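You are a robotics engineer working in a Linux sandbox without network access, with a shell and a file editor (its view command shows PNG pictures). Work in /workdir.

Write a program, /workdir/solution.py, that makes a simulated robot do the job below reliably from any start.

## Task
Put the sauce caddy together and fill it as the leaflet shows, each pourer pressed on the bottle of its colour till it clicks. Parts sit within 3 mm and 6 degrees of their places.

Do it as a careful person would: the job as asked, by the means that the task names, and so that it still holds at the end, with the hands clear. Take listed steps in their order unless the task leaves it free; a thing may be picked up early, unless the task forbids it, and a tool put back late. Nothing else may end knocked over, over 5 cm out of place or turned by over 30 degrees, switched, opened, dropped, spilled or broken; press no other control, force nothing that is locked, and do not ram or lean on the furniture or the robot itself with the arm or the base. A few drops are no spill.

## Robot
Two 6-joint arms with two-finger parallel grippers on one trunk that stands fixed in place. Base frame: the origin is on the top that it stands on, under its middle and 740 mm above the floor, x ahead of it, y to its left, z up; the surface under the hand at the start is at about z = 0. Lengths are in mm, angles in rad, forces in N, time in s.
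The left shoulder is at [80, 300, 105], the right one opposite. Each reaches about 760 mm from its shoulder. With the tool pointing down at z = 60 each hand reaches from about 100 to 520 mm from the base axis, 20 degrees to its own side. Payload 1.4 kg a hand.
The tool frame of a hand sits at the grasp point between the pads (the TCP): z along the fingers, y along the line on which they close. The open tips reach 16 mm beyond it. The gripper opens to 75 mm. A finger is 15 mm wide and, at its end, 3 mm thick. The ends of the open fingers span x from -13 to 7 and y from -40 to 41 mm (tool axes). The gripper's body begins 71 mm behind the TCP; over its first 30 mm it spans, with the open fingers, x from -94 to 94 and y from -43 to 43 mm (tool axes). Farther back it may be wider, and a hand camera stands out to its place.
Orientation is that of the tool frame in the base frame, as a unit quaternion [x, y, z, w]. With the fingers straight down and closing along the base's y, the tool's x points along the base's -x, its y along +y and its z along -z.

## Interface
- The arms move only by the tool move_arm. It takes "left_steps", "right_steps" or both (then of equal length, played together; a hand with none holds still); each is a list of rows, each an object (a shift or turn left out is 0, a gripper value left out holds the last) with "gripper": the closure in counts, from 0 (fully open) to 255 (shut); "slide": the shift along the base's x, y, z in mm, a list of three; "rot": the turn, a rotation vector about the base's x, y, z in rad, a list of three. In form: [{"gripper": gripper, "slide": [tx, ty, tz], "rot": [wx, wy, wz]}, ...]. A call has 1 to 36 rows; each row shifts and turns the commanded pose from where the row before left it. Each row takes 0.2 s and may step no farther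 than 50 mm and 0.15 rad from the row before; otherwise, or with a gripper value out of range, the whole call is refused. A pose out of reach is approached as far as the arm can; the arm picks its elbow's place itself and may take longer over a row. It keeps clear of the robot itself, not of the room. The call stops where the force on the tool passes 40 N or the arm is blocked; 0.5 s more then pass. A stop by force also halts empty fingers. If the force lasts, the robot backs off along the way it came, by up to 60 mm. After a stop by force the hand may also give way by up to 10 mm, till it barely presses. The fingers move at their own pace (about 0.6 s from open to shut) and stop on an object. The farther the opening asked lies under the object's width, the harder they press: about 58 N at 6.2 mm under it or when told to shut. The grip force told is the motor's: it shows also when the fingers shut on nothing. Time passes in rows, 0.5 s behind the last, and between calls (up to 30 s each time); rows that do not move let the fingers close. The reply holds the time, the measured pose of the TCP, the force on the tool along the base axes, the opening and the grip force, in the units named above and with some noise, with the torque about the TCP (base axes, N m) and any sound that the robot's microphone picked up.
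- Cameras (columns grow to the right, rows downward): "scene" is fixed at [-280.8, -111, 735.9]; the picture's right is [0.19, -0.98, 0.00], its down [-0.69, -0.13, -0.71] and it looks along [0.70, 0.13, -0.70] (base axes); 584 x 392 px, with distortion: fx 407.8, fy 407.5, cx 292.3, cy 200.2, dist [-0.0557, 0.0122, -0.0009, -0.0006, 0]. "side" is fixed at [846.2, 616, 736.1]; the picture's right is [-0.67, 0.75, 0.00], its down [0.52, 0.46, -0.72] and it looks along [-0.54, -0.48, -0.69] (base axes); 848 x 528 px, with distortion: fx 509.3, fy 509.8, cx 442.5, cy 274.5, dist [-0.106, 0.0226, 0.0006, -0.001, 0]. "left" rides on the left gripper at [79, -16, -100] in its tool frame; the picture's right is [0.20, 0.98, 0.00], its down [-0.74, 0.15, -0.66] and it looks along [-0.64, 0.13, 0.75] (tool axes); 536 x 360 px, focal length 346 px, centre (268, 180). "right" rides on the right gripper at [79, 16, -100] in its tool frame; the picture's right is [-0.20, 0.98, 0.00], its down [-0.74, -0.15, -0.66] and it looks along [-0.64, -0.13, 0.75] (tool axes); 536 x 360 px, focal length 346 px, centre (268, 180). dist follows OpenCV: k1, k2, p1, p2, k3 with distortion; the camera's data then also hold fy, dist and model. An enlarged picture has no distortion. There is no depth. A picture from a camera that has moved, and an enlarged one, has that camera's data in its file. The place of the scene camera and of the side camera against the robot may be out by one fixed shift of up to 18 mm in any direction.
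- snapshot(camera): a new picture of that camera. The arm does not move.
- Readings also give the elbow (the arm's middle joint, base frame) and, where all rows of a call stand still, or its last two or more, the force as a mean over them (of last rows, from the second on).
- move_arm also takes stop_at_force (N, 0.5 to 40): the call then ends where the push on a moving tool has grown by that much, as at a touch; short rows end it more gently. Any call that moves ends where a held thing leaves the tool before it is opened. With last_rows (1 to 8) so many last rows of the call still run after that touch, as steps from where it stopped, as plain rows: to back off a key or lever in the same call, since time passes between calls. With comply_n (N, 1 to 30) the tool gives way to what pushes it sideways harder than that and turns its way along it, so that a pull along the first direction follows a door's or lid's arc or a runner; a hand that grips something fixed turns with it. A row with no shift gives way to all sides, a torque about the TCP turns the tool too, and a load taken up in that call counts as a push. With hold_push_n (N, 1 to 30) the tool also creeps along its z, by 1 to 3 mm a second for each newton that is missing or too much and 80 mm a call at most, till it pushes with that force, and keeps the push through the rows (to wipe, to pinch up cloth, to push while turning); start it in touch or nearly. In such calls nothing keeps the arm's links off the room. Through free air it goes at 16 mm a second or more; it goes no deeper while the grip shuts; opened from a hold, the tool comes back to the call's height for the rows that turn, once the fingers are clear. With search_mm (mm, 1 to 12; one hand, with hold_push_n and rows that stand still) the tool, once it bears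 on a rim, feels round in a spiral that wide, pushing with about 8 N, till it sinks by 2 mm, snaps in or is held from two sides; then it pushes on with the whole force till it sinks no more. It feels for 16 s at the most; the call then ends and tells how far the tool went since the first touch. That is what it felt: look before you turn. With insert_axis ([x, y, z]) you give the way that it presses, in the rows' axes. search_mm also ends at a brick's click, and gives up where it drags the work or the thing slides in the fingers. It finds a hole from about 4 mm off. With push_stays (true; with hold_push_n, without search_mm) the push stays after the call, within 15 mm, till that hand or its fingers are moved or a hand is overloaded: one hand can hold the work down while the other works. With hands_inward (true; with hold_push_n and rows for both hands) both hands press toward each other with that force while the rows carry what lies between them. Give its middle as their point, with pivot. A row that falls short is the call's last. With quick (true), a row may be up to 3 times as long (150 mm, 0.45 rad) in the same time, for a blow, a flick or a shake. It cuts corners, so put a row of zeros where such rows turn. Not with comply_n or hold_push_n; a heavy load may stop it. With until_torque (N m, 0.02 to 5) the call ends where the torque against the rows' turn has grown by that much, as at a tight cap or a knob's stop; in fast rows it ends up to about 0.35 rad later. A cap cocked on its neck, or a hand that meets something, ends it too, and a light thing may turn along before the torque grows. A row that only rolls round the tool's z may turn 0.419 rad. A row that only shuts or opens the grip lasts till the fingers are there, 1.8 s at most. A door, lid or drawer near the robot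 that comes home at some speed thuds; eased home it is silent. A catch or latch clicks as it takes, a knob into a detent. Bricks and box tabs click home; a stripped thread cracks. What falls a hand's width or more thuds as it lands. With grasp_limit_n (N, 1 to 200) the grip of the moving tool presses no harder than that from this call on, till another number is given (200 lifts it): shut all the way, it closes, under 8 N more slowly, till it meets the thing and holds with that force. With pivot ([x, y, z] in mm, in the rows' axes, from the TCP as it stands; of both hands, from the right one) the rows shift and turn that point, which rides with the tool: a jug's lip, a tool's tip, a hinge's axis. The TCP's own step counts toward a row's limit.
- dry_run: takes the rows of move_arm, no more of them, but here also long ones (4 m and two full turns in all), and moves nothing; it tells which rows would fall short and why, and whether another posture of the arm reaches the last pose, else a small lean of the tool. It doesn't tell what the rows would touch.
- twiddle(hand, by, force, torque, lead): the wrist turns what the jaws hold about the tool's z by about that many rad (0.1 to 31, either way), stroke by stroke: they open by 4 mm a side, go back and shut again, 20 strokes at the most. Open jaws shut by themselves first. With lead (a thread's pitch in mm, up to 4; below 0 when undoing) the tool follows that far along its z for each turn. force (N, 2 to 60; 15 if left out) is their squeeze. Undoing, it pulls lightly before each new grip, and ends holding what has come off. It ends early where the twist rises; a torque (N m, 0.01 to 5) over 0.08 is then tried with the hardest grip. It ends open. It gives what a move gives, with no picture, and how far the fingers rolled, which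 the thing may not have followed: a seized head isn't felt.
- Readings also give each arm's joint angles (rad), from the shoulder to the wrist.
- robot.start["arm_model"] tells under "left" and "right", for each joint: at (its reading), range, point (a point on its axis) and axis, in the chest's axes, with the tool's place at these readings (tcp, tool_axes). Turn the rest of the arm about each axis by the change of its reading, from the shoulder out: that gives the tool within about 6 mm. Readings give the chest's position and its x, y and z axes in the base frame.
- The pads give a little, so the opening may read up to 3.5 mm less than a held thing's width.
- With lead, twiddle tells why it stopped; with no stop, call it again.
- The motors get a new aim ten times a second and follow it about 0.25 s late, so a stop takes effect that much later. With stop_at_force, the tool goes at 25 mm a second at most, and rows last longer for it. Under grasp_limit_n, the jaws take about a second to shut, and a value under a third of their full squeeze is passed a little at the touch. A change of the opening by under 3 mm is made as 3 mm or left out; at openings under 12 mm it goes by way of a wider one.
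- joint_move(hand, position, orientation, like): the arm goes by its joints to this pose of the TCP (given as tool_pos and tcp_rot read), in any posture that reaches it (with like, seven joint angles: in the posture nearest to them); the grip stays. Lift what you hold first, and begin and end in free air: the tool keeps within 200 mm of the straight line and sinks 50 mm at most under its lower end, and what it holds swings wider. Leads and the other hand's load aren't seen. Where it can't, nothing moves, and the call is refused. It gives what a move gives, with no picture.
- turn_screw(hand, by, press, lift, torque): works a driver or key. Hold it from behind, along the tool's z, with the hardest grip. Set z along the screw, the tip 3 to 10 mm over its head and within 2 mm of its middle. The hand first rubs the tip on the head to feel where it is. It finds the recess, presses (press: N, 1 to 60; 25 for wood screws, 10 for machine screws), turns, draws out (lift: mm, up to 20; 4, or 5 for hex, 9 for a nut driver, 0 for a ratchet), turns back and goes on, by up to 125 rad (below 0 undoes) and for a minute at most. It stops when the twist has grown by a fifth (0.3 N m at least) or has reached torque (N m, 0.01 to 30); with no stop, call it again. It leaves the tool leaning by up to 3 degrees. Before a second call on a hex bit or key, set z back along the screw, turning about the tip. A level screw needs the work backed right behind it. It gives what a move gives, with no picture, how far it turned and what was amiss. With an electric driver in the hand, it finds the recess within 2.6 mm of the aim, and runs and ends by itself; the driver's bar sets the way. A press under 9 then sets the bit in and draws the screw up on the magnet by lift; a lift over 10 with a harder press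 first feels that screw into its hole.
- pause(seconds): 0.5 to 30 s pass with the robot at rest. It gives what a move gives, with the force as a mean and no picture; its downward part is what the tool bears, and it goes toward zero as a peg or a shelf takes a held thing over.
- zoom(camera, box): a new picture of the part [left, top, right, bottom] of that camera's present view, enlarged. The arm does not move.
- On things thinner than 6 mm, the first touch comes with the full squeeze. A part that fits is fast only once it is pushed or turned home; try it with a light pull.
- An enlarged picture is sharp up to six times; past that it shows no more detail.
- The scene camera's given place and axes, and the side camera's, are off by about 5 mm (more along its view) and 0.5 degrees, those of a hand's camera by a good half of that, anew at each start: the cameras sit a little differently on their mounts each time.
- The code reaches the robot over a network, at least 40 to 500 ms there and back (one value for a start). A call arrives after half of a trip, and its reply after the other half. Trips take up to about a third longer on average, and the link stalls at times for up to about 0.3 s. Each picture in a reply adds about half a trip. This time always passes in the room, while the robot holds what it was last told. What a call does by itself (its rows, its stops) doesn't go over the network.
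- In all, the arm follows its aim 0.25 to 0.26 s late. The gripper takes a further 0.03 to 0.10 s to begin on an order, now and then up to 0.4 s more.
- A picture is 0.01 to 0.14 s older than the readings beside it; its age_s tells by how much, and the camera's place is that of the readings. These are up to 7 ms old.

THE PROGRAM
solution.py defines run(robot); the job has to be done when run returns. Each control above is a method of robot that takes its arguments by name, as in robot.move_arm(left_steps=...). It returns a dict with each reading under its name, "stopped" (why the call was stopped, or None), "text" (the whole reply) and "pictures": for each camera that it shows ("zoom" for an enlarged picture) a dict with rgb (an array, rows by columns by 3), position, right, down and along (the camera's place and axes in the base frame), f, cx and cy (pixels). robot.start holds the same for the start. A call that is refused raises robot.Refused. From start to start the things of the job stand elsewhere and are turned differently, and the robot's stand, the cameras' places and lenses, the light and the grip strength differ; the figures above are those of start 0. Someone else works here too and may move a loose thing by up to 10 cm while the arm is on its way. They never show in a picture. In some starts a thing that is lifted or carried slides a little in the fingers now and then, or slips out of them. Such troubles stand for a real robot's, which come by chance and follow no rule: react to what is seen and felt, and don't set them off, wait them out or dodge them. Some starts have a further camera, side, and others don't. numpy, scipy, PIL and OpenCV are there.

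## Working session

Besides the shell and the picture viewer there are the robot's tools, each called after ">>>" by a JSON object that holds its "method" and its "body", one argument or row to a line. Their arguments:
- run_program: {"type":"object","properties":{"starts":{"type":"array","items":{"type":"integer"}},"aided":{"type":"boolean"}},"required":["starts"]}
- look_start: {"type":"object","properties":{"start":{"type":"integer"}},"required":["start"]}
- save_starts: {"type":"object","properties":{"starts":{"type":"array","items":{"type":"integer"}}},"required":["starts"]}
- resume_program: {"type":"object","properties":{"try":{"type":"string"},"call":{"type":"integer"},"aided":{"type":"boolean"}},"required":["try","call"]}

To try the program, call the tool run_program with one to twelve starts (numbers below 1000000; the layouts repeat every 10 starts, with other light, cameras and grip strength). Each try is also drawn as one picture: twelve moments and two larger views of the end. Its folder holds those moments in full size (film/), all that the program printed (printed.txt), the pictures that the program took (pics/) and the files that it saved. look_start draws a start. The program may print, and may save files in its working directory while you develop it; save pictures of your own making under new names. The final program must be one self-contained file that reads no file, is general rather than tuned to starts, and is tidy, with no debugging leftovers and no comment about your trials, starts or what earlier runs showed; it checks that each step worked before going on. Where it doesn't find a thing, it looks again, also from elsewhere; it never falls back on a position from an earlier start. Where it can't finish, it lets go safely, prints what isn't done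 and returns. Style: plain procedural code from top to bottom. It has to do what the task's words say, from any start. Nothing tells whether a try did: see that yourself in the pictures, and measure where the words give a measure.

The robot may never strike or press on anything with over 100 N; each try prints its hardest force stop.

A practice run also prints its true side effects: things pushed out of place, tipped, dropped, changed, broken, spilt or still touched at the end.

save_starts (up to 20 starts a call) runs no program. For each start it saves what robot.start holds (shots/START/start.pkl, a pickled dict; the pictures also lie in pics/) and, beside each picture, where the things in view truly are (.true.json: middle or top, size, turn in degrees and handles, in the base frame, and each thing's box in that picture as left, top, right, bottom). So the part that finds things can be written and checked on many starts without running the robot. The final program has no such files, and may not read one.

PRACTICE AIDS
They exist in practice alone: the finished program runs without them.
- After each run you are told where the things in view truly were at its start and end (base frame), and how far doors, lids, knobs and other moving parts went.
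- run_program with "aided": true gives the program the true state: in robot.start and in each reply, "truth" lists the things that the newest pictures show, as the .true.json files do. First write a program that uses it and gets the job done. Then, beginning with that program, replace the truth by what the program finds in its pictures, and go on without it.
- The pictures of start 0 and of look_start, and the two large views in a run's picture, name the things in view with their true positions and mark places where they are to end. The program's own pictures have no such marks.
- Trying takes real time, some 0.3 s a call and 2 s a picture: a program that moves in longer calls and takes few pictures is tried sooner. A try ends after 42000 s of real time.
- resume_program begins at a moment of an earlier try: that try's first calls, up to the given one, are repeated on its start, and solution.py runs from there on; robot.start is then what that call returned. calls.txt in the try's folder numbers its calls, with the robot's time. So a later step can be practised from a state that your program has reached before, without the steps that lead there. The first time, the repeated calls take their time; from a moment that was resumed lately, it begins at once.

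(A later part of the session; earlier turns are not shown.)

```bash
cd /workdir && cat src/f_motion.py src/g_survey.py
```

```text
# ------------------------------------------------------------------ moving

class Setback(Exception):
    """Something did not go as planned; the robot has to look again before it goes on."""


def need(condition, trouble):
    if not condition:
        raise Setback(trouble)


def note_angles(hand, q):
    arm = arms[hand]
    swung = q[0] - arm["q"][0]
    arm.update(posture_of(hand, q, np.sign(swung) if abs(swung) > 0.01 else arm["sides"][0]))


def note(reply):
    """Take in the readings of a reply."""
    rig["reply"] = reply
    rig["sounds"] += str(reply.get("heard", ""))
    for hand in SIDE:
        read = tool_at(hand, np.delete(reply[hand + "_joint angles"], 2))
        read[:3, 3] = reply[hand + "_tool_pos"]
        force = np.array(reply.get(hand + "_mean force", reply[hand + "_force"]))
        arms[hand].update(read=read, opening=reply[hand + "_width"], force=force)
        note_angles(hand, angles_for(hand, read)[0])


def send(hand, poses, **options):
    """Command the tool through poses, as it reads them. False if it was stopped on the way."""
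    arm = arms[hand]
    for first in range(0, len(poses), 36):
        part = np.array([arm["aim"], *poses[first:first + 36]])
        rows = [{"slide": step[:3].tolist(), "rot": step[3:].tolist()} for step in between(part[:-1], part[1:])]
        reply = rig["robot"].move_arm(**{hand + "_steps": rows}, **options)
        note(reply)
        stopped = reply["stopped"] or any("out of reach" in key for key in reply)
        if stopped:
            line = glide(part[0], part[-1], 200) if "row's line" in str(reply["stopped"]) else arm["read"][None]
            arm["aim"] = line[length(line[:, :3, 3] - arm["read"][:3, 3]).argmin()]
        else:
            arm["aim"] = part[-1]
        held = held_by(hand)
        if held and ("left the tool" in str(reply["stopped"]) or arm["opening"] < 3):
            lose(held)
            raise Setback(f"the {held} slipped out")
        if stopped:
            return False
    return True


def shun(hand):
    """Keep away from the posture at which an arm has just been stopped."""
    arms[hand]["stopped at"].append(landmarks(hand, true_angles(hand, arms[hand])))


def trim(hand, share):
    """Allow for a share of how far the tool rests from its command; the next move makes it good."""
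    arm = arms[hand]
    arm["aim"] = stepped(arm["aim"], share * between(arm["aim"], arm["read"]))


def set_opening(hand, opening, **options):
    counts = int(np.clip(round(255 * (1 - opening / 75)), 0, 255))
    note(rig["robot"].move_arm(**{hand + "_steps": [{"gripper": counts}]}, **options))



def slide_to(hand, T, pace=10.0, rest=0, **options):
    """Move the tool straight to where it truly is at T, by pace mm a row, and rest for some rows."""
    arm = arms[hand]
    goal = tool_at(hand, reading_for(hand, angles_for(hand, inv(base_of(hand)) @ T)[0]))
    step = between(arm["aim"], goal)
    count = int(max(length(step[:3]), 250 * length(step[3:])) / pace) + 1
    return send(hand, [*glide(arm["aim"], goal, count + 1)[1:]] + rest * [goal], **options)


def settle(hand, T, tolerance, points=None, tries=5):
    """Trim the command until the given points of the tool frame are within tolerance of where T puts them."""
    points = np.zeros((1, 3)) if points is None else points
    for attempt in range(tries + 1):
        off = length((apply(pose_of(hand), points) - apply(T, points)) * (1, 1, 0.6)).max()
        if off < tolerance or attempt == tries:
            return off
        trim(hand, min(0.6, 1.5 / off))
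        slide_to(hand, T)


def obstacles(hand, ignore=(), other_angles=None):
    """Every solid that an arm has to keep clear of."""
    other = OTHER[hand]
    bulk = np.array([[-44, 0, -95, 66], [-22, 0, -35, 62], [80, 0, -108, 40]], float)
    centres, radii = arm_balls(other, true_angles(other, arms[other]) if other_angles is None else other_angles, bulk)
    solids = [cylinder(r, -r, r, shift(*centre)) for centre, r in zip(centres, radii)]
    names = [name for name in rests_on if name not in ignore and name not in carried_by(hand)]
    return solids + STAND + FEET + rig["unknown"] + solids_of(names)


def tool_cover(hand):
    """The balls that cover a hand and what it carries."""
    back = inv(pose_of(hand))
    loads = [apply(back @ pose_of(name), MODELS[name]["skin"]) for name in carried_by(hand)]
    return np.vstack([hand_balls(hand, arms[hand]["opening"])] + [np.c_[load, np.ones(len(load))] for load in loads])


def room(hand, angles, tool_balls, solids, enough=45.0):
    """For each posture, the least gap between the arm and the table, the solids or itself."""
    centres, radii = arm_balls(hand, angles, tool_balls)
    upper, links = len(LINK_BALLS[0]), sum(map(len, LINK_BALLS))
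    own = length(centres[:, :upper, None] - centres[:, None, links::3]) - radii[:upper, None] - radii[links::3]
    points, sizes = centres[:, upper - 2:].reshape(-1, 3), np.tile(radii[upper - 2:], len(angles))
    gaps = points[:, 2] - sizes
    gaps = np.minimum(gaps + 6 * ((gaps > 2) & (sizes < 3.5)), enough)  # fingertips may come close to the table
    low, high = points.min(0), points.max(0)
    for solid in solids:
        middle, extent = solid[0][:3, 3], abs(solid[0][:3, :3]) @ solid[1] + enough
        if (middle - extent < high + 46).all() and (middle + extent > low - 46).all():
            near = np.flatnonzero(points[:, 2] - sizes < middle[2] + extent[2])
            near = near[(abs(points[near, :2] - middle[:2]) < extent[:2] + sizes[near, None]).all(1)]
            gaps[near] = np.minimum(gaps[near], distance(points[near], solid) - sizes[near])
    gaps = np.minimum(gaps.reshape(len(angles), -1).min(1), own.min((1, 2)))
    if arms[hand]["stopped at"]:
        closeness = np.exp(-(cdist(landmarks(hand, angles), arms[hand]["stopped at"]) / 50) ** 2).sum(1)
        gaps = np.minimum(gaps, 2.8 / (closeness + 1e-3))
    return gaps


def freedom(hand, angles):
    """How many degrees the nearest joint is from its end."""
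    read = angles - belief[hand, "offset"]
    return np.degrees(np.minimum(read - LOWEST, HIGHEST - read).min(-1))


def solve(hand, T):
    """The true angles for a tool pose, and the margin that is left in degrees or mm of reach."""
    angles, reach = angles_for(hand, inv(base_of(hand)) @ T)
    return angles, np.minimum(freedom(hand, angles), reach)


def landmarks(hand, angles):
    """Coordinates in which the distance between two postures is about the way that the hand goes."""
    return np.concatenate([tool_at(hand, angles)[..., :3, 3], angles * (150, 100, 100, 100, 100, 80)], -1)



def waypoints(hand, start, goal, width, grips):
    """Random postures round the way between two, mostly above it. A load is upright in them, or leans to gain height."""
    count, ends = 900, tool_at(hand, np.array([start, goal]))
    share = np.clip(chance.uniform(-0.3, 1.3, (count, 1)), 0, 1)
    angles = start + share * (goal - start)
    angles[:, 5] += chance.normal(0, 0.25 * width, count) * (goal[5] - start[5])
    poses, scale = tool_at(hand, angles), chance.uniform(0.1, 1, (count, 1)) * width
    places = poses[:, :3, 3] + scale * (chance.normal(size=(count, 3)) * (70, 70, 50) + (0, 0, 80))
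    outwards = np.cross(places - (60, 300 * SIDE[hand], 0), (0, 0, 1))
    turns = scale * chance.normal(size=(count, 3)) * (0.05, 0.05, 0.4)
    turns += outwards / length(outwards)[:, None] * np.clip((places[:, 2:] - 90) / 400, 0, 0.5) * chance.uniform(0, 1.3, (count, 1))
    for grip in grips:
        turns += np.cross((poses @ grip)[:, :3, 2], (0, 0, 1))
    poses = from_step(np.c_[np.zeros((count, 3)), turns]) @ poses
    poses[:, :3, 3] = places
    exits = [shift(0, 0, up) @ ends @ shift(0, 0, -back) for up, back in grid((0, 40, 90), (0, 50))[1:]]
    angles, reach = angles_for(hand, np.concatenate(exits + [poses]))
    return angles[np.minimum(freedom(hand, angles), reach) > 3]


def way_out(hand, angles, gaps_at, gap):
    """Corners of a short way from a posture to one with a gap round it; it never comes nearer to anything."""
    corners, strides = [angles], np.arange(1, 13)
    for _ in range(3):
        here, tool = gaps_at(corners[-1][None])[0], tool_at(hand, corners[-1])
        if here > gap:
            break
        moves = np.vstack([(0, 0, 1, 0, 0, 0), np.r_[-tool[:3, 2], 0, 0, 0], chance.normal(size=(60, 6)) + (0, 0, 0.5, 0, 0, 0)])
        poses = from_step(moves * (0, 0, 0, 0.008, 0.008, 0.015)) @ tool
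        poses[:, :3, 3] = tool[:3, 3] + 7 * moves[:, :3] / length(moves[:, :3])[:, None]
        ways = corners[-1] + strides[:, None] * (angles_for(hand, poses)[0] - corners[-1])[:, None]
        gaps = gaps_at(ways.reshape(-1, 6)).reshape(len(moves), -1)
        gaps[freedom(hand, ways) < min(2, freedom(hand, corners[-1]) - 0.1)] = -np.inf
        scores = np.minimum(gaps, gap + 4) - 0.1 * strides
        scores[np.minimum.accumulate(gaps, 1) < here - 0.3] = -np.inf
        if scores.max() > here:
            corners.append(ways.reshape(-1, 6)[scores.argmax()])
    return corners


def plan_path(hand, goal, gap):
    """Corners of a way to a posture that keeps a gap to everything and a load upright, or None."""
    start, cover, solids = true_angles(hand, arms[hand]), tool_cover(hand), obstacles(hand)
    grips = [belief[name] for name in rests_on if rests_on[name] == hand]
    most_lean = [max(0.4, lean(tool_at(hand, np.array([start, goal])) @ grip).max() + 0.1) for grip in grips]

    def gaps_at(angles):
        gaps = room(hand, angles, cover, solids, gap + 5)
        for grip, most in zip(grips, most_lean):
            gaps[lean(tool_at(hand, angles) @ grip) > most] = -np.inf
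        return gaps

    def snag(a, b):
        """The tightest posture between two if it is too tight, else None."""
        way = np.linspace(a, b, int(length(landmarks(hand, a) - landmarks(hand, b)) / 10) + 3)
        for part in (way[1::3], way):
            gaps = gaps_at(part)
            if gaps.min() < least:
                return part[gaps.argmin()]
        return None

    leaving, arriving = (way_out(hand, end, gaps_at, gap) for end in (start, goal))
    ends = np.array([leaving[-1], arriving[-1]])
    least = min(gap, gaps_at(ends).min() - 1)
    if least < 2:
        return None
    if snag(*ends) is None:
        return leaving + arriving[::-1]
    for width, count in ((1.0, 200), (1.6, 350), (2.2, 500)):
        nodes = waypoints(hand, *ends, width, grips)[:count]
        nodes = np.vstack([ends, nodes[gaps_at(nodes) > least]])
        marks = landmarks(hand, nodes)
        spans, cleared = cdist(marks, marks) + 1e-6, np.zeros((len(nodes), len(nodes)), bool)
        cost, risk = 80 + spans + (width - 1) * spans ** 2 / 200, np.zeros(spans.shape)
        for _ in range(150):
            total, before = dijkstra(cost + risk * ~cleared, indices=1, return_predecessors=True)
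            if np.isinf(total[0]):
                break
            route = [0]
            while route[-1] != 1:
                route.append(before[route[-1]])
            for a, b in zip(route, route[1:]):
                tight = None if cleared[a, b] else snag(nodes[a], nodes[b])
                if tight is not None:
                    cost[a, b] = cost[b, a] = np.inf
                    away = length(marks - landmarks(hand, tight))
                    risk += 100 * np.exp(-(away[:, None] + away - spans) / 25)  # for links that pass near it
                    break
                cleared[a, b] = cleared[b, a] = True
            else:
                return leaving + list(nodes[route[1:-1]]) + arriving[::-1]
    return None


def travel(hand, goal):
    """Take an arm to a posture by a free way. False if there is none or the arm was stopped."""
    arm = arms[hand]
    corners = plan_path(hand, goal, 18) or plan_path(hand, goal, 12) or plan_path(hand, goal, 7)
    if corners is None:
        return False
    trim(hand, 0.7)
    corners = [angles_for(hand, arm["aim"])[0]] + [reading_for(hand, corner) for corner in corners[1:]]
    pace, poses = (28 if carried_by(hand) else 42), []
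    for a, b in zip(corners, corners[1:]):
        steps = between(*np.stack([tool_at(hand, np.linspace(a, b, 21))[k:k + 20] for k in (0, 1)]))
        cruise = 20 * max(length(steps[:, :3]).max(), 340 * length(steps[:, 3:]).max()) / pace
        rows = np.arange(int(cruise) + 3)
        speeds = np.minimum(1, np.minimum((rows + 1) / 2, (len(rows) - rows) / 2.5 - 0.1))
        poses += list(tool_at(hand, a + (np.cumsum(speeds) / speeds.sum())[:, None] * (b - a)))
    arrived = send(hand, poses)
    trim(hand, 0.5)
    if not arrived:
        shun(hand)
    return arrived




def is_parked(hand):
    return length(true_angles(hand, arms[hand]) - PARKED[hand]) < 0.15


def park(hand):
    """Fold an arm out of the way, unless it holds something."""
    if not held_by(hand) and not is_parked(hand):
        need(any(travel(hand, PARKED[hand]) for _ in range(4)), f"the {hand} arm found no way back")


def view_of(hand, points, near, far, gap, earlier=()):
    """Move an empty hand to where its camera best sees the points, unlike in earlier views, and take a picture."""
    if held_by(hand):
        return None
    park(OTHER[hand])
    count = 600
    targets = points[chance.integers(len(points), size=count)]
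    offset = targets - (60, 300 * SIDE[hand], 0)
    azimuth = np.arctan2(offset[:, 1], offset[:, 0]) + chance.uniform(-1.1, 1.1, count)
    cameras = pointing(azimuth, chance.uniform(-0.2, 0.6, count)) @ rot(X, chance.normal(0, 0.15, count)) @ rig["eyes"][hand]
    rays = np.c_[chance.uniform(-0.3, 0.3, count), chance.uniform(-0.35, 0, count), np.ones(count)]
    rays *= chance.uniform(near, far, (count, 1)) / length(rays)[:, None]
    cameras[:, :3, 3] = targets - (cameras[:, :3, :3] @ rays[..., None])[..., 0]
    angles, margin = solve(hand, cameras @ inv(rig["eyes"][hand]))
    angles = angles[margin > 6][:100]
    if len(angles):
        angles = angles[room(hand, angles, tool_cover(hand), obstacles(hand)) > gap][:30]
    scores = []
    for option in angles:
        picture = planned_picture(hand, rig["shots"][hand])
        picture["arms"][hand].update(posture_of(hand, reading_for(hand, option), 0))
        novelty = min([length(option - view["arms"][hand]["q"]) for view in earlier if view["camera"] == hand] + [1])
        scores.append(in_sight(picture, points).mean() * (0.3 + novelty) / (1 + 0.08 * length(option - arms[hand]["q"])))
    for k in np.argsort(scores)[::-1][:3]:
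        if scores[k] > 0 and travel(hand, angles[k]):
            return take_picture(hand)
    return None


# ------------------------------------------------------------------ finding everything

SMALL = BOTTLES + POURERS + POTS[::-1]
TILES = grid((40, 330, 620), (-170, 240), [30])


def over_the_table(height):
    """Where things that are not found may stand."""
    return box((-300, -600, 0), (900, 700, height))


def begin(robot):
    for record in (rig, arms, belief, rests_on):
        record.clear()
    shots = robot.start["pictures"]
    rig.update(robot=robot, shots=shots, fixed=[camera for camera in ("scene", "side") if camera in shots],
               eyes={camera: given_pose(shot) for camera, shot in shots.items()},
               casts={camera: np.median(tones(shot["rgb"])[..., :2], (0, 1)) for camera, shot in shots.items()},
               sounds="", clicked=set(), doubtful=set(), **{"last seen": {}})
    for hand in SIDE:
        q = np.delete(robot.start[hand + "_joint angles"], 2)
        arms[hand] = dict(posture_of(hand, q, 0), **{"seen at": q, "stopped at": []})
    note(robot.start)
    for hand in SIDE:
        arms[hand]["aim"] = arms[hand]["read"]
        rig["eyes"][hand] = inv(arms[hand]["read"]) @ rig["eyes"][hand]
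    forget()


def forget():
    """Know nothing of the table, and only roughly how the arms and cameras err."""
    rig["unknown"] = [over_the_table(100)]
    doubt_the_rig()
    for name in MODELS:
        put(name, None, NOWHERE, np.zeros(6))
    rack()


def draw_back(hand):
    """Leave the first pose up and towards the shoulder, where nothing can stand, and park."""
    tool = pose_of(hand)
    inwards = (60, 300 * SIDE[hand]) - tool[:2, 3]
    slide_to(hand, shift(*inwards * (1 - 210 / length(inwards)), 150 - tool[2, 3]) @ tool, 35)
    park(hand)


def overviews():
    pictures = [take_picture(camera, np.array([350.0, 0, 0]), 3000) for camera in rig["fixed"]]
    return [picture for picture in pictures if picture]


def tiles():
    pictures = [take_picture(camera, middle, 190) for camera in rig["fixed"] for middle in TILES]
    return [picture for picture in pictures if picture]


def further_view(hand, pictures, near=None):
    """A hand's picture of what the pictures show least of: of the whole table, or near a pose."""
    spots = TABLE[::23 if near is None else 2] + (0, 0, 20)
    reach = length(spots[:, :2] - (60, 300 * SIDE[hand]))
    spots = spots[(reach < 620) & (abs(spots[:, 1] - 50) < 370) & (spots[:, 0] > -100) if near is None
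                  else length(spots[:, :2] - near[:2, 3]) < 110]
    spots = spots[np.min([distance(spots, solid) for solid in STAND + solids_of(rests_on)], 0) > 13]
    if not len(spots):
        return None
    looks = sum(in_sight(picture, spots) * (1.0 if picture["camera"] in SIDE else 0.4) for picture in pictures)
    return view_of(hand, spots[looks <= np.percentile(looks, 25)], 280 if near is None else 200, 480, 25, pictures)


def find_all(names, pictures, views):
    """Search for those of the things that are lost; while one is missing, look from somewhere else. Gives those not found."""
    for attempt in range(views + 1):
        least = FITS + 0.12 * (1 - attempt / views)
        missing = [name for name in names if is_lost(name) and rests_on[name] is None and not search(name, pictures, least)]
        if not missing or attempt == views:
            return missing
        near = rig["last seen"].get(missing[0]) if attempt < views - 1 else None
        for hand in SIDE:
            pictures += filter(None, [further_view(hand, pictures, near)])


def calibrate():
    """Learn the errors of the arms and cameras from many views of the caddy; gives the pictures."""
    found = {name: pose_of(name) for name in ("caddy", "holder")}
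    fixed, views = close_ups(["caddy"]) + close_ups(["holder"] + BOARDS), []
    for hand in SIDE:
        for count in range(9):
            rim = apply(pose_of("caddy"), MODELS["caddy"]["edges"][0][::4])
            picture = view_of(hand, rim, *((330, 480) if count < 2 else (220, 430)), 35 if count < 2 else 20, views)
            if picture:
                views.append(picture)
                observe("caddy", picture)
    park("right")
    # One by one the views were good enough to steer by; now weigh them all together.
    doubt_the_rig()
    for name, pose in found.items():
        put(name, None, pose, on_table(20, 5))
    rack()
    for name in found:
        confirm(name, fixed)
    adjust(["caddy"], fixed + views, None)
    for spread in ((2.5, 1), (1, 0.4)):
        if label_side(fixed + views) < 0:
            put("caddy", None, pose_of("caddy") @ rot(Z, np.pi), on_table(20, 5))
        adjust([*found, *BOARDS], fixed + views, spread)
    shares = [observe(name, picture) for picture in fixed for name in ("caddy", "handle board")]
    say('AGREE', shares)
    need(sum(share is not None and share < FITS for share in shares) < 2, "the cameras disagree")
    return fixed + views


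def survey():
    """Find every thing and calibrate the arms and cameras on them."""
    for hand in SIDE:
        park(hand)
    forget()
    pictures = overviews()
    need(find_leaflet(pictures) or find_leaflet(tiles() + [take_picture(hand) for hand in SIDE]), "the leaflet was not found")
    missing = find_all(["caddy", "holder"], pictures, 3)
    need(not missing, "not found: " + ", ".join(missing))
    pictures = calibrate() + tiles()
    place_leaflet(pose_of("leaflet"), pictures)
    for hand in ("right", "right", "left", "left"):
        pictures += filter(None, [further_view(hand, pictures)])
    missing = find_all(SMALL, pictures, 4)
    need(not missing, "not found: " + ", ".join(missing))
    rig["unknown"] = []
```

```bash
cd /workdir && cat src/h_plan.py src/i_skills.py
```

```text
# ------------------------------------------------------------------ choosing grasps and places

SPARE_TO_TAKE, SPARE_TO_LET_GO = 22, 8
DETOUR = 2.5  # what it costs to handle a thing once more


def misplacement(name):
    """How far a part is from its place, as a share of what is allowed."""
    carrier, place = PLACES[name]
    if rests_on[name] != carrier:
        return np.inf
    if name in POURERS:
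        return 0.0 if name in rig["clicked"] else np.inf
    offs = to_step(inv(place @ MODELS[name]["turns"]) @ belief[name])
    off = offs[length(offs[:, 3:]).argmin()]
    return max(length(off[:3]) / 3, np.degrees(length(off[3:] if name in BOARDS else off[3:5])) / 6)


def unfinished(share=1.0):
    return [name for name in PLACES if misplacement(name) > share]


def loose_things():
    return [name for name in SMALL if rests_on[name] is None and not is_lost(name)]


def backed_off(name, tools, way=45):
    """Where the tool comes from to take a thing, and goes to after letting go."""
    return shift(0, 0, way) @ tools if "profile" in MODELS[name] else tools @ shift(0, 0, -way)


def clear_height(name, carrier):
    """How far a thing has to rise to be free of what it rests on."""
    return {None: 0, "holder": 12, "caddy": 40}.get(carrier, 11)


def strain(tools, margin, gap):
    """What it costs to work near the ends of the joints, near other things, or with a leaning tool."""
    cost = (5 / np.maximum(margin, 0.1)) ** 2 + (3 / np.maximum(gap, 0.1)) ** 2 + (4 - 4 * lean(tools) / np.pi) ** 2
    return np.where((margin > 1.5) & (gap > 1), cost, np.inf)


def grade(hand, ways, opening, solids):
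    """The cost of each way; the last axis before the poses runs along a way."""
    angles, margin = solve(hand, ways)
    margin = margin.min(-1)
    gap, reached = np.zeros(margin.shape), margin > 1.5
    if reached.any():
        gaps = room(hand, angles[reached].reshape(-1, 6), hand_balls(hand, opening), solids, 15)
        gap[reached] = gaps.reshape(reached.sum(), -1).min(1)
    return strain(ways[..., 0, :, :], margin, gap)


def ways_at(name, carrier, pose, grips):
    """For each like-looking turn of a thing and each grip: the tool at it, backed off, and with it lifted free."""
    tools = pose @ MODELS[name]["turns"][:, None] @ grips
    return np.stack([tools, backed_off(name, tools), shift(0, 0, clear_height(name, carrier) + 10) @ tools], -3)


def grade_at(hand, name, carrier, pose, spare, ignore, grips=None):
    """The cost of each turn and grip with which a hand may take or leave a thing at a pose."""
    model = MODELS[name]
    ways = ways_at(name, carrier, pose, model["grasps"] if grips is None else grips)
    solids = obstacles(hand, [name, *carried_by(name), *ignore], PARKED[OTHER[hand]])
    return grade(hand, ways, min(75, model["grip"] + spare), solids), ways


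def spare_on(carrier):
    return SPARE_TO_TAKE if carrier in (None, "holder") else SPARE_TO_LET_GO + 2



def arm_work(starts, goals):
    """What it costs to swing an arm from each of some postures to each of others."""
    return 0.1 * cdist(starts, goals)


def best_transfer(name, carrier, place, ignore=(), hands=SIDE):
    """The cheapest way for one hand to bring a thing to a place on a carrier: cost, hand, both ways and the grasp."""
    best = (np.inf, None, None, None, None)
    for hand in hands:
        taking, take_ways = grade_at(hand, name, rests_on[name], pose_of(name), spare_on(rests_on[name]), ignore)
        usable = np.flatnonzero(taking.min(0) < best[0])
        if not len(usable):
            continue
        grasps = MODELS[name]["grasps"][usable]
        leaving, leave_ways = grade_at(hand, name, carrier, pose_of(carrier) @ place, SPARE_TO_LET_GO, ignore, grasps)
        for k, grasp in enumerate(grasps):
            takes, leaves = take_ways[:, usable[k]], leave_ways[:, k]
            totals = taking[:, usable[k], None] + leaving[:, k] + arm_work(solve(hand, takes[:, 0])[0], solve(hand, leaves[:, 0])[0])
            first, last = np.unravel_index(totals.argmin(), totals.shape)
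            if totals[first, last] < best[0]:
                best = (totals[first, last], hand, takes[first], leaves[last], grasp)
    return best


def blockers(hand, ways, opening, names):
    """Those of the things that the hand comes too near to on its ways."""
    angles = solve(hand, ways)[0].reshape(-1, 6)
    balls = hand_balls(hand, opening)
    centres, radii = arm_balls(hand, angles, balls)
    points, sizes = centres.reshape(-1, 3), np.tile(radii, len(angles))
    return [name for name in names if min((distance(points, solid) - sizes).min() for solid in solids_of([name])) < 6]


def free_spots(name, count, keep_out=()):
    """Places in the middle of the table with room round them, and away from the given points."""
    spots = np.c_[chance.uniform(130, 470, 3000), chance.uniform(-240, 260, 3000), np.full(3000, 15)]
    solids = STAND + solids_of([other for other in rests_on if other != name and rests_on[other] not in SIDE])
    gaps = np.min([distance(spots, solid) for solid in solids], 0)
    if len(keep_out):
        gaps = np.minimum(gaps, cdist(spots[:, :2], keep_out[:, :2]).min(1) - 10)
    spots = spots[np.argsort(-np.minimum(gaps, 70), kind="stable")[:min(count, (gaps > 40).sum())]]
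    return shift(spots[:, 0], spots[:, 1], 0)


def best_stopover(name, keep_out=()):
    """The place on the table that a thing is best brought to on its way to the caddy: cost and pose."""
    carrier, place = PLACES[name]
    spots = free_spots(name, 40, keep_out)
    if not len(spots):
        return np.inf, None
    legs = []
    for on, pose, spare in ((rests_on[name], pose_of(name), spare_on(rests_on[name])),
                            (carrier, final_pose(name), SPARE_TO_LET_GO)):
        legs.append([grade_at(hand, name, on, pose, spare, ())[0].min(0) for hand in SIDE])
    there = np.array([[grade_at(hand, name, None, spot, SPARE_TO_TAKE, (), MODELS[name]["grasps"])[0].min(0)
                       for hand in SIDE] for spot in spots[:14]])
    costs = (there + legs[0]).min((1, 2)) + np.minimum((there + legs[1]).min((1, 2)), 20)
    return costs.min(), spots[costs.argmin()]


def final_pose(name):
    """Where a part is to end, as the caddy now stands."""
    carrier, place = PLACES[name]
    return (final_pose(carrier) if carrier in PLACES else pose_of(carrier)) @ place


def swept(name, goal):
    """Poses of a thing that slides to a goal, and the points that it passes."""
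    poses = glide(pose_of(name), goal, 9)
    parts = [name] + carried_by(name)
    skin = np.vstack([apply(inv(pose_of(name)) @ pose_of(part), MODELS[part]["skin"]) for part in parts])
    return poses, apply(poses, skin).reshape(-1, 3)


def best_drag(name, goal):
    """The cheapest way to slide a thing to a goal: cost, hand, grasp, and the loose things that are in the way."""
    poses, points = swept(name, goal)
    parts, loose, model = [name] + carried_by(name), loose_things(), MODELS[name]
    fixed = STAND + solids_of([other for other in rests_on if other not in parts + loose])
    gaps = np.min([distance(points, solid) for solid in fixed], 0).reshape(len(poses), -1).min(1)
    best = (np.inf, None, None, [])
    if gaps[1:].min() < min(15, gaps[0] - 1):
        return best
    under = [other for other in loose if distance(points, cylinder(22, 0, 200, pose_of(other))).min() < 14]
    tools = poses[::2] @ model["grasps"][:, None]
    ways = np.concatenate([tools, backed_off(name, tools[:, [0, -1]])], 1)
    opening = model["grip"] + SPARE_TO_TAKE
    for hand in SIDE:
        costs = grade(hand, ways, opening, obstacles(hand, parts + loose, PARKED[OTHER[hand]]))
        costs += grade(hand, ways[:, [0, -2]], opening, solids_of(carried_by(name))) / 2
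        for k in np.argsort(costs)[:6]:
            if costs[k] < best[0]:
                others = sorted({*under, *blockers(hand, ways[k], opening, loose)})
                if costs[k] + DETOUR * len(others) < best[0]:
                    best = (costs[k] + DETOUR * len(others), hand, model["grasps"][k], others)
    return best


@contextmanager
def supposing(poses):
    """Think things over as if some stood at other poses."""
    kept = dict(belief), dict(rests_on)
    belief.update(poses)
    try:
        yield
    finally:
        belief.update(kept[0])
        rests_on.update(kept[1])


def rehearse(caddy_pose, holder_pose, limit=np.inf):
    """What the whole job would cost with the caddy and the holder at these poses."""
    with supposing({"caddy": caddy_pose}):
        total = 0.0 if np.allclose(holder_pose, pose_of("holder")) else best_drag("holder", holder_pose)[0]
        belief["holder"] = holder_pose
        for name in unfinished():
            carrier, place = PLACES[name]
            if total > limit:
                break
            cost = best_transfer(name, carrier, place, loose_things())[0]
            if name not in BOARDS and cost > DETOUR:
                leaving = [grade_at(hand, name, carrier, final_pose(name), SPARE_TO_LET_GO, loose_things())[0] for hand in SIDE]
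                cost = min(cost, np.min(leaving) + DETOUR + 1)
            total += cost
            rests_on[name], belief[name] = carrier, place
    return total


def reach_costs(caddy_poses):
    """A quick estimate of rehearse for many poses of the caddy: it only minds the joints and the caddy's own parts."""
    back, built, total = inv(pose_of("caddy")), list(MODELS["caddy"]["solids"]), 0
    for name in PLACES:
        model, place, options = MODELS[name], back @ final_pose(name), []
        ways = ways_at(name, PLACES[name][0], place, model["grasps"])[::2 if "profile" in model else 1]
        for hand in SIDE if misplacement(name) > 1 else []:
            taking = grade_at(hand, name, rests_on[name], pose_of(name), SPARE_TO_TAKE, loose_things() + ["caddy"])[0].min(0)
            taking = taking if name in BOARDS else np.minimum(taking, DETOUR + 1)
            balls = hand_balls(hand, model["grip"] + SPARE_TO_LET_GO)
            points = apply(ways[:, :, 0], balls[:, :3])
            gaps = np.min([distance(points.reshape(-1, 3), solid) for solid in built], 0).reshape(points.shape[:-1])
            gaps = (np.minimum(gaps, points[..., 2]) - balls[:, 3]).min(-1)
            fit = (gaps > 1) & (taking < np.inf)
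            margin = solve(hand, caddy_poses[:, None, None] @ ways[fit][:, ::2])[1].min(-1)
            costs = strain(ways[fit][:, 0], margin, gaps[fit]) + np.broadcast_to(taking, fit.shape)[fit]
            options.append(costs.min(1, initial=np.inf))
        total = total + (np.minimum(*options) if options else 0)
        built += [(place @ frame, half, is_round) for frame, half, is_round in model["solids"]]
    return total


def far_from(pose, home):
    step = between(home, pose)
    return length(step[:2]) > 38 or abs(step[5]) > 0.4


def choose_holder_pose():
    """The pose of the holder, its own if that will do, at which every board in it can be taken."""
    def taking(pose):
        with supposing({"holder": pose}):
            return 3 * sum(min(grade_at(hand, board, "holder", pose_of(board), SPARE_TO_TAKE, loose_things())[0].min()
                               for hand in SIDE) for board in carried_by("holder"))

    here = pose_of("holder")
    with supposing({"caddy": NOWHERE}):
        best = (taking(here) - DETOUR, here)
        for dx, dy, turn in grid((-20, -35, -55, -75, -95), (0, 15, -15, 40, -40), (0, 0.3, -0.3)):
            pose = shift(dx, dy, 0) @ here @ rot(Z, turn)
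            cost = np.hypot(dx, dy) / 50 + abs(turn) + DETOUR * far_from(pose, here)
            for further in (taking, lambda pose: best_drag("holder", pose)[0]):
                cost += further(pose) if cost < best[0] else 0
            if cost < best[0]:
                best = (cost, pose)
    return best[1]


def choose_caddy_pose(holder_pose):
    """The pose of the caddy, its own if that will do, at which it is easiest to put together and fill."""
    here, count = pose_of("caddy"), 700
    offsets = chance.normal(size=(count, 2)) * 80 + np.clip(((320, 30) - here[:2, 3]) / 2, -70, 70)
    turns = np.clip(chance.normal(0, 1, count), -2.6, 2.6)
    poses = shift(offsets[:, 0], offsets[:, 1], 0) @ here @ rot(Z, turns)
    poses = poses[(poses[:, 0, 3] > 200) & (abs(poses[:, 1, 3] - 20) < max(240, abs(here[1, 3] - 20)))]
    steps = between(here, poses)
    efforts = length(steps[:, :2]) / 100 + abs(steps[:, 5])
    spots = np.reshape([pose_of(name)[:3, 3] for name in loose_things()], (-1, 3))
    passed = np.array([apply(inv(glide(here, pose, 7)), spots) for pose in poses])
    crowd = (length(np.maximum(abs(passed[..., :2]) - (93, 64), 0)).min(1) < 36).sum(1)
    with supposing({"holder": holder_pose}):
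        estimates = reach_costs(poses) + efforts + DETOUR * crowd
    best, tried = (rehearse(here, holder_pose) - 2 * DETOUR, here), 0
    for k in np.argsort(estimates):
        if estimates[k] >= best[0] or tried == 6:
            break
        dragging = best_drag("caddy", poses[k])[0] + efforts[k]
        if dragging < np.inf:
            cost = dragging + rehearse(poses[k], holder_pose, best[0] - dragging)
            best, tried = min(best, (cost, poses[k]), key=lambda option: option[0]), tried + (best[0] < np.inf)
    return best[1]


# ------------------------------------------------------------------ checking things

def unsettle(name, factor=1.0):
    """Allow for a thing having shifted unseen, in the ways that what it rests on leaves free."""
    carrier, pose = rests_on[name], belief[name]
    if carrier in SIDE:
        doubt(name, factor * sigmas((0.6, 0.1, 0.6), (0.1, 0.7, 0.1)), inv(pose))
    elif name in BOARDS:
        doubt(name, factor * sigmas((0.7, 0.2, 0.4), (0.5, 0.4, 0.2)))
    elif carrier in BOTTLES:
        doubt(name, factor * sigmas(0.4, (0.7, 0.7, 0)) * (name not in rig["clicked"]))
    else:
        doubt(name, factor * on_table(1, 0.5 if name not in SMALL else 1.5 * (lean(pose) > 1), pose))


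def check(name, pictures):
    """Whether a thing is about where it is believed to be; None if the pictures can't tell.

    While it fits poorly it is given ever more leeway, and the best fit is kept.
    """
    before = remember()
    best = (0.0, before)
    for level, factor in enumerate((0.2, 1.5, 5, 12)):
        recall(before)
        unsettle(name, factor)
        share = confirm(name, pictures)
        if share is None:
            return None
        if share - 0.04 * level > max(best[0], FITS - 0.02):
            best = (share - 0.04 * level, remember())
        if best[0] > FITS_WELL - 0.04 * level:
            break
    recall(best[1])
    return best[0] > 0


def look(hand, names, thorough=False):
    """Check things with a hand's camera, and with the others too if need be. True if none of them is amiss."""
    pictures = [take_picture(hand)]
    if thorough:
        pictures += close_ups(names) + ([] if is_parked(OTHER[hand]) else [take_picture(OTHER[hand])])
    amiss = set()
    for name in names:
        verdict = check(name, pictures)
        if not verdict and not thorough:
            verdict = check(name, pictures + close_ups([name]))
        if verdict is not None and not verdict:
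            amiss.add(name)
    rig["doubtful"] |= amiss
    return not amiss



def closer_view(hand, name):
    """A picture of a thing from near by."""
    return view_of(hand, apply(pose_of(name), MODELS[name]["skin"]), 170, 380, 30)


# ------------------------------------------------------------------ handling things

def take_hold(name, hand, grasp, squeeze):
    """Close a hand on a thing; the grasp is the tool's pose in the thing's frame."""
    carrier, width = rests_on[name], MODELS[name]["grip"]
    park(OTHER[hand])
    set_opening(hand, min(75, width + spare_on(carrier)))
    need(travel(hand, solve(hand, backed_off(name, pose_of(name) @ grasp))[0]), f"no way to the {name}")
    unsettle(name)
    need(look(hand, [other for other in (carrier, name) if other], name in BOARDS), f"the {name} is not where it was")
    slide_to(hand, backed_off(name, pose_of(name) @ grasp))
    reached = slide_to(hand, pose_of(name) @ grasp, 5, stop_at_force=12)
    if reached:
        settle(hand, pose_of(name) @ grasp, 0.6)
        set_opening(hand, 0, grasp_limit_n=squeeze)
    else:
        shun(hand)
    say('gripped', name, 'width', arms[hand]['opening'], 'force', rig['reply'][hand + '_grasp_force'])
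    if not (reached and width - 5 < arms[hand]["opening"] < width + 3):
        rig["doubtful"].add(name)
        let_go(name, hand, width)
        raise Setback(f"the fingers missed the {name}")


def let_go(name, hand, width):
    set_opening(hand, min(75, width + spare_on(rests_on[name])))
    slide_to(hand, backed_off(name, pose_of(hand)), 8)


def pick_up(name, hand, tool, grasp, height):
    """Take a thing with the tool at this pose, and lift it."""
    turn = inv(pose_of(name)) @ tool @ inv(grasp)
    take_hold(name, hand, turn @ grasp, 40 if name in BOTTLES + POTS else 200)
    off = to_step(grasp @ inv(pose_of(hand)) @ pose_of(name) @ turn) * (1, 0, 1, 0, 1, 0)
    put(name, hand, inv(grasp) @ from_step(off), sigmas((0.6, 0.5, 0.6), (0.3, 0.3, 0.4)))
    need(slide_to(hand, shift(0, 0, height) @ pose_of(hand), 6), f"the {name} did not come up")


def tool_over(name, carrier, place, height, aside=(0, 0)):
    """The pose of the tool that has the thing in it this high above a place on a carrier."""
    return shift(*aside, height) @ pose_of(carrier) @ place @ inv(belief[name])


def height_over(name, carrier, place):
    return pose_of(name)[2, 3] - (pose_of(carrier) @ place)[2, 3]


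def steady(name, carrier, place, height, tries=5, aside=(0, 0)):
    """Trim the command until the foot of a held thing is right above its place. Gives what is left, in tolerances."""
    skin, tolerance = MODELS[name]["skin"], 0.4 if name in BOARDS else 0.5 if name in POURERS else 0.7
    foot = apply(belief[name], skin[skin[:, 2] == 0])
    return settle(rests_on[name], tool_over(name, carrier, place, height, aside), tolerance, foot, tries) / tolerance


def line_up(name, carrier, place, height, aside=(0, 0), looks=4):
    """Hold a thing above its place, and correct until the cameras see it there."""
    hand, names = rests_on[name], keys_of(carrier)[::-1] + [name] + carried_by(name)
    for other in names:
        unsettle(other, 1 if other == name else 0.5)
    for attempt in range(looks):
        need(look(hand, names, carrier is not None), f"the {name} or its place is not where it was")
        if attempt and steady(name, carrier, place, height, 0, aside) < 1.5:
            return
        need(slide_to(hand, tool_over(name, carrier, place, height, aside), 5), f"the {name} met something")
        steady(name, carrier, place, height, 5, aside)


def feel_down(name, carrier, place, heights, aside, limit):
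    """Lower a held thing step by step, keeping it over its place. False once the push on it has grown by the limit."""
    hand, pushes = rests_on[name], []
    for height in heights:
        trim(hand, np.array([0.5, 0.5, 0, 0.5, 0.5, 0.5]))
        moved = slide_to(hand, tool_over(name, carrier, place, height, aside), rest=2)
        pushes.append(arms[hand]["force"][2])
        relative(' feel', name, carrier, place)
        if not moved or pushes[-1] > max(0, pushes[0]) + limit:
            return False
    return True


def lead_in(name, carrier, place):
    """Carry a thing to its place and lower it till it is a few mm short of its seat.

    Where it comes to bear on a rim, it is lifted and tried again a little to the side.
    """
    hand, clear, snug = rests_on[name], clear_height(name, carrier), name in BOARDS or carrier in BOTTLES
    outwards = pose_of("caddy")[:2, 1] * (0 if carrier is None or name in BOARDS else -8 if name in POTS else 8)
    need(travel(hand, solve(hand, tool_over(name, carrier, place, clear + 14, outwards))[0]), f"no way for the {name}")
    for attempt in range(12):
        play = (0.6 if name in BOARDS else 0.85) * np.sqrt(max(attempt - 1, 0))
        aside = play * np.array([np.cos(2.4 * attempt), np.sin(2.4 * attempt)])
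        line_up(name, carrier, place, clear + 6, aside, 3 if snug else 1)
        relative('lined', name, carrier, place)
        if feel_down(name, carrier, place, clear + np.arange(4, -6.5, -1.3) if snug else [], aside, 3.5 + 0.2 * attempt):
            slide_to(hand, tool_over(name, carrier, place, 4, aside), 5, stop_at_force=7)
        relative('lowered', name, carrier, place)
        if height_over(name, carrier, place) < 7:
            return
        slide_to(hand, tool_over(name, carrier, place, clear + 8, aside), 5)
        if attempt % 3 == 0:
            closer_view(OTHER[hand], name)
    raise Setback(f"the {name} does not go in")


def press_on(name, carrier, place):
    """Press a pourer straight onto its bottle till it clicks, and ease off the way it came. True if it clicked."""
    hand = rests_on[name]
    arm = arms[hand]
    start, aims = arm["read"], [arm["aim"]]
    while "snap" not in rig["sounds"] and arm["force"][2] < 35 and len(aims) < 30:
        stray = between(arm["read"], start) * (0.5, 0.5, 0, 0.6, 0.6, 0.6)
        aims.append(stepped(arm["aim"], stray - (0, 0, 2 if arm["force"][2] < 28 else 1, 0, 0, 0)))
        moved = send(hand, 3 * aims[-1:])
        relative('press %d' % len(aims), name, carrier, place)
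        if not moved:
            return "snap" in rig["sounds"]
    send(hand, aims[-2::-1] + 2 * aims[:1])
    relative('eased', name, carrier, place)
    return "snap" in rig["sounds"]


def set_down(name, carrier, place):
    """Lower a held thing the last few mm onto its seat, let go, and see that it stays."""
    hand = rests_on[name]
    if carrier == "caddy" and name not in BOARDS:
        slide_to(hand, tool_over(name, carrier, place, 2.5), 3, stop_at_force=6)
        line_up(name, carrier, place, 2.5, looks=1)
    slide_to(hand, tool_over(name, carrier, place, -1.5 if name in BOARDS else -0.7), 2, stop_at_force=6)
    relative('seated', name, carrier, place)
    off = to_step(inv(pose_of(carrier) @ place) @ pose_of(name))
    put(name, carrier, place if name in BOARDS else place @ shift(*off[:2], 0), np.zeros(6))
    for other in keys_of(name):
        unsettle(other, 0.5 if other == "caddy" else 1)
    let_go(name, hand, arms[hand]["opening"] + 1)
    need(look(hand, keys_of(name)[::-1] + carried_by(name), carrier is not None), f"the {name} did not stay")
    relative('placed', name, carrier, place)


def nearest_turn(name, carrier, place):
    """A place for a round thing, turned as the thing now is."""
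    return place @ rot(Z, heading(inv(pose_of(carrier) @ place) @ pose_of(name)))


def fasten(name, bottle, place):
    """Click a held pourer onto its bottle; then lift the bottle a little by it and set it back in the middle of its cell."""
    hand = rests_on[name]
    if not press_on(name, bottle, place):
        slide_to(hand, tool_over(name, bottle, place, 25), 4)
        unsettle(bottle, 3)
        raise Setback(f"the {name} did not click")
    rig["clicked"].add(name)
    put(bottle, hand, belief[name] @ inv(PLACES[name][1]), sigmas((0.7, 0.7, 0.7), (0.7, 0.7, 0)))
    put(name, bottle, PLACES[name][1], sigmas(0.2, 0.2))
    set_down(bottle, "caddy", nearest_turn(bottle, *PLACES[bottle]))


def deliver(name, carrier, place):
    """Bring the thing in a hand to a place on a carrier, turned as suits the arm best."""
    hand = rests_on[name]
    costs, ways = grade_at(hand, name, carrier, pose_of(carrier) @ place, SPARE_TO_LET_GO, (), inv(belief[name])[None])
    costs = costs[:, 0] + arm_work(solve(hand, ways[:, 0, 0])[0], true_angles(hand, arms[hand])[None])[:, 0]
    need(costs.min() < np.inf, f"the {name} can't be set down as it is held")
    place = place @ MODELS[name]["turns"][costs.argmin()]
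    rig["sounds"] = ""
    lead_in(name, carrier, place)
    if carrier in BOTTLES:
        fasten(name, carrier, place)
    else:
        set_down(name, carrier, place)


def transfer(name, carrier, place):
    cost, hand, take, _, grasp = best_transfer(name, carrier, place)
    need(cost < np.inf, f"the {name} is out of reach")
    say('plan', name, hand, 'cost %.1f tilt %.0f' % (cost, 180 - np.degrees(lean(grasp))), grasp[:3, 3])
    in_its_cell = name not in BOARDS and carrier == rests_on[name] == "caddy" and length((place - belief[name])[:3, 3]) < 10
    pick_up(name, hand, take[0], grasp, 2.5 if in_its_cell else clear_height(name, rests_on[name]) + 10)
    if in_its_cell:
        set_down(name, carrier, nearest_turn(name, carrier, place))
    else:
        deliver(name, carrier, place)


def put_aside(name, keep_out=()):
    spot = best_stopover(name, keep_out)[1]
    need(spot is not None, f"no room for the {name}")
    transfer(name, None, spot)


def hand_points(hand, ways, opening):
    """The low points of an arm on its ways."""
    points = arm_balls(hand, solve(hand, ways)[0].reshape(-1, 6), hand_balls(hand, opening))[0].reshape(-1, 3)
    return points[points[:, 2] < 150]


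def drag(name, goal):
    """Slide the caddy or the holder over the table, after clearing its way."""
    cost, hand, grasp, others = best_drag(name, goal)
    need(cost < np.inf, f"the {name} can't be moved")
    poses, passed = swept(name, goal)
    say('plan drag', name, hand, 'cost %.1f' % cost, others, between(pose_of(name), goal) * [1, 1, 1, 57, 57, 57])
    for other in others:
        put_aside(other, np.vstack([passed, hand_points(hand, poses @ grasp, 30)]))
    take_hold(name, hand, grasp, 200)
    grip = inv(pose_of(name)) @ pose_of(hand)
    arrived = all(slide_to(hand, shift(0, 0, 1) @ pose @ grip, 8) for pose in glide(pose_of(name), goal, 7)[1:])
    put(name, None, upright(pose_of(hand) @ inv(grip)), on_table(1.5, 1.5))
    let_go(name, hand, MODELS[name]["grip"])
    need(look(hand, [name], True) and arrived, f"the {name} did not follow")
```

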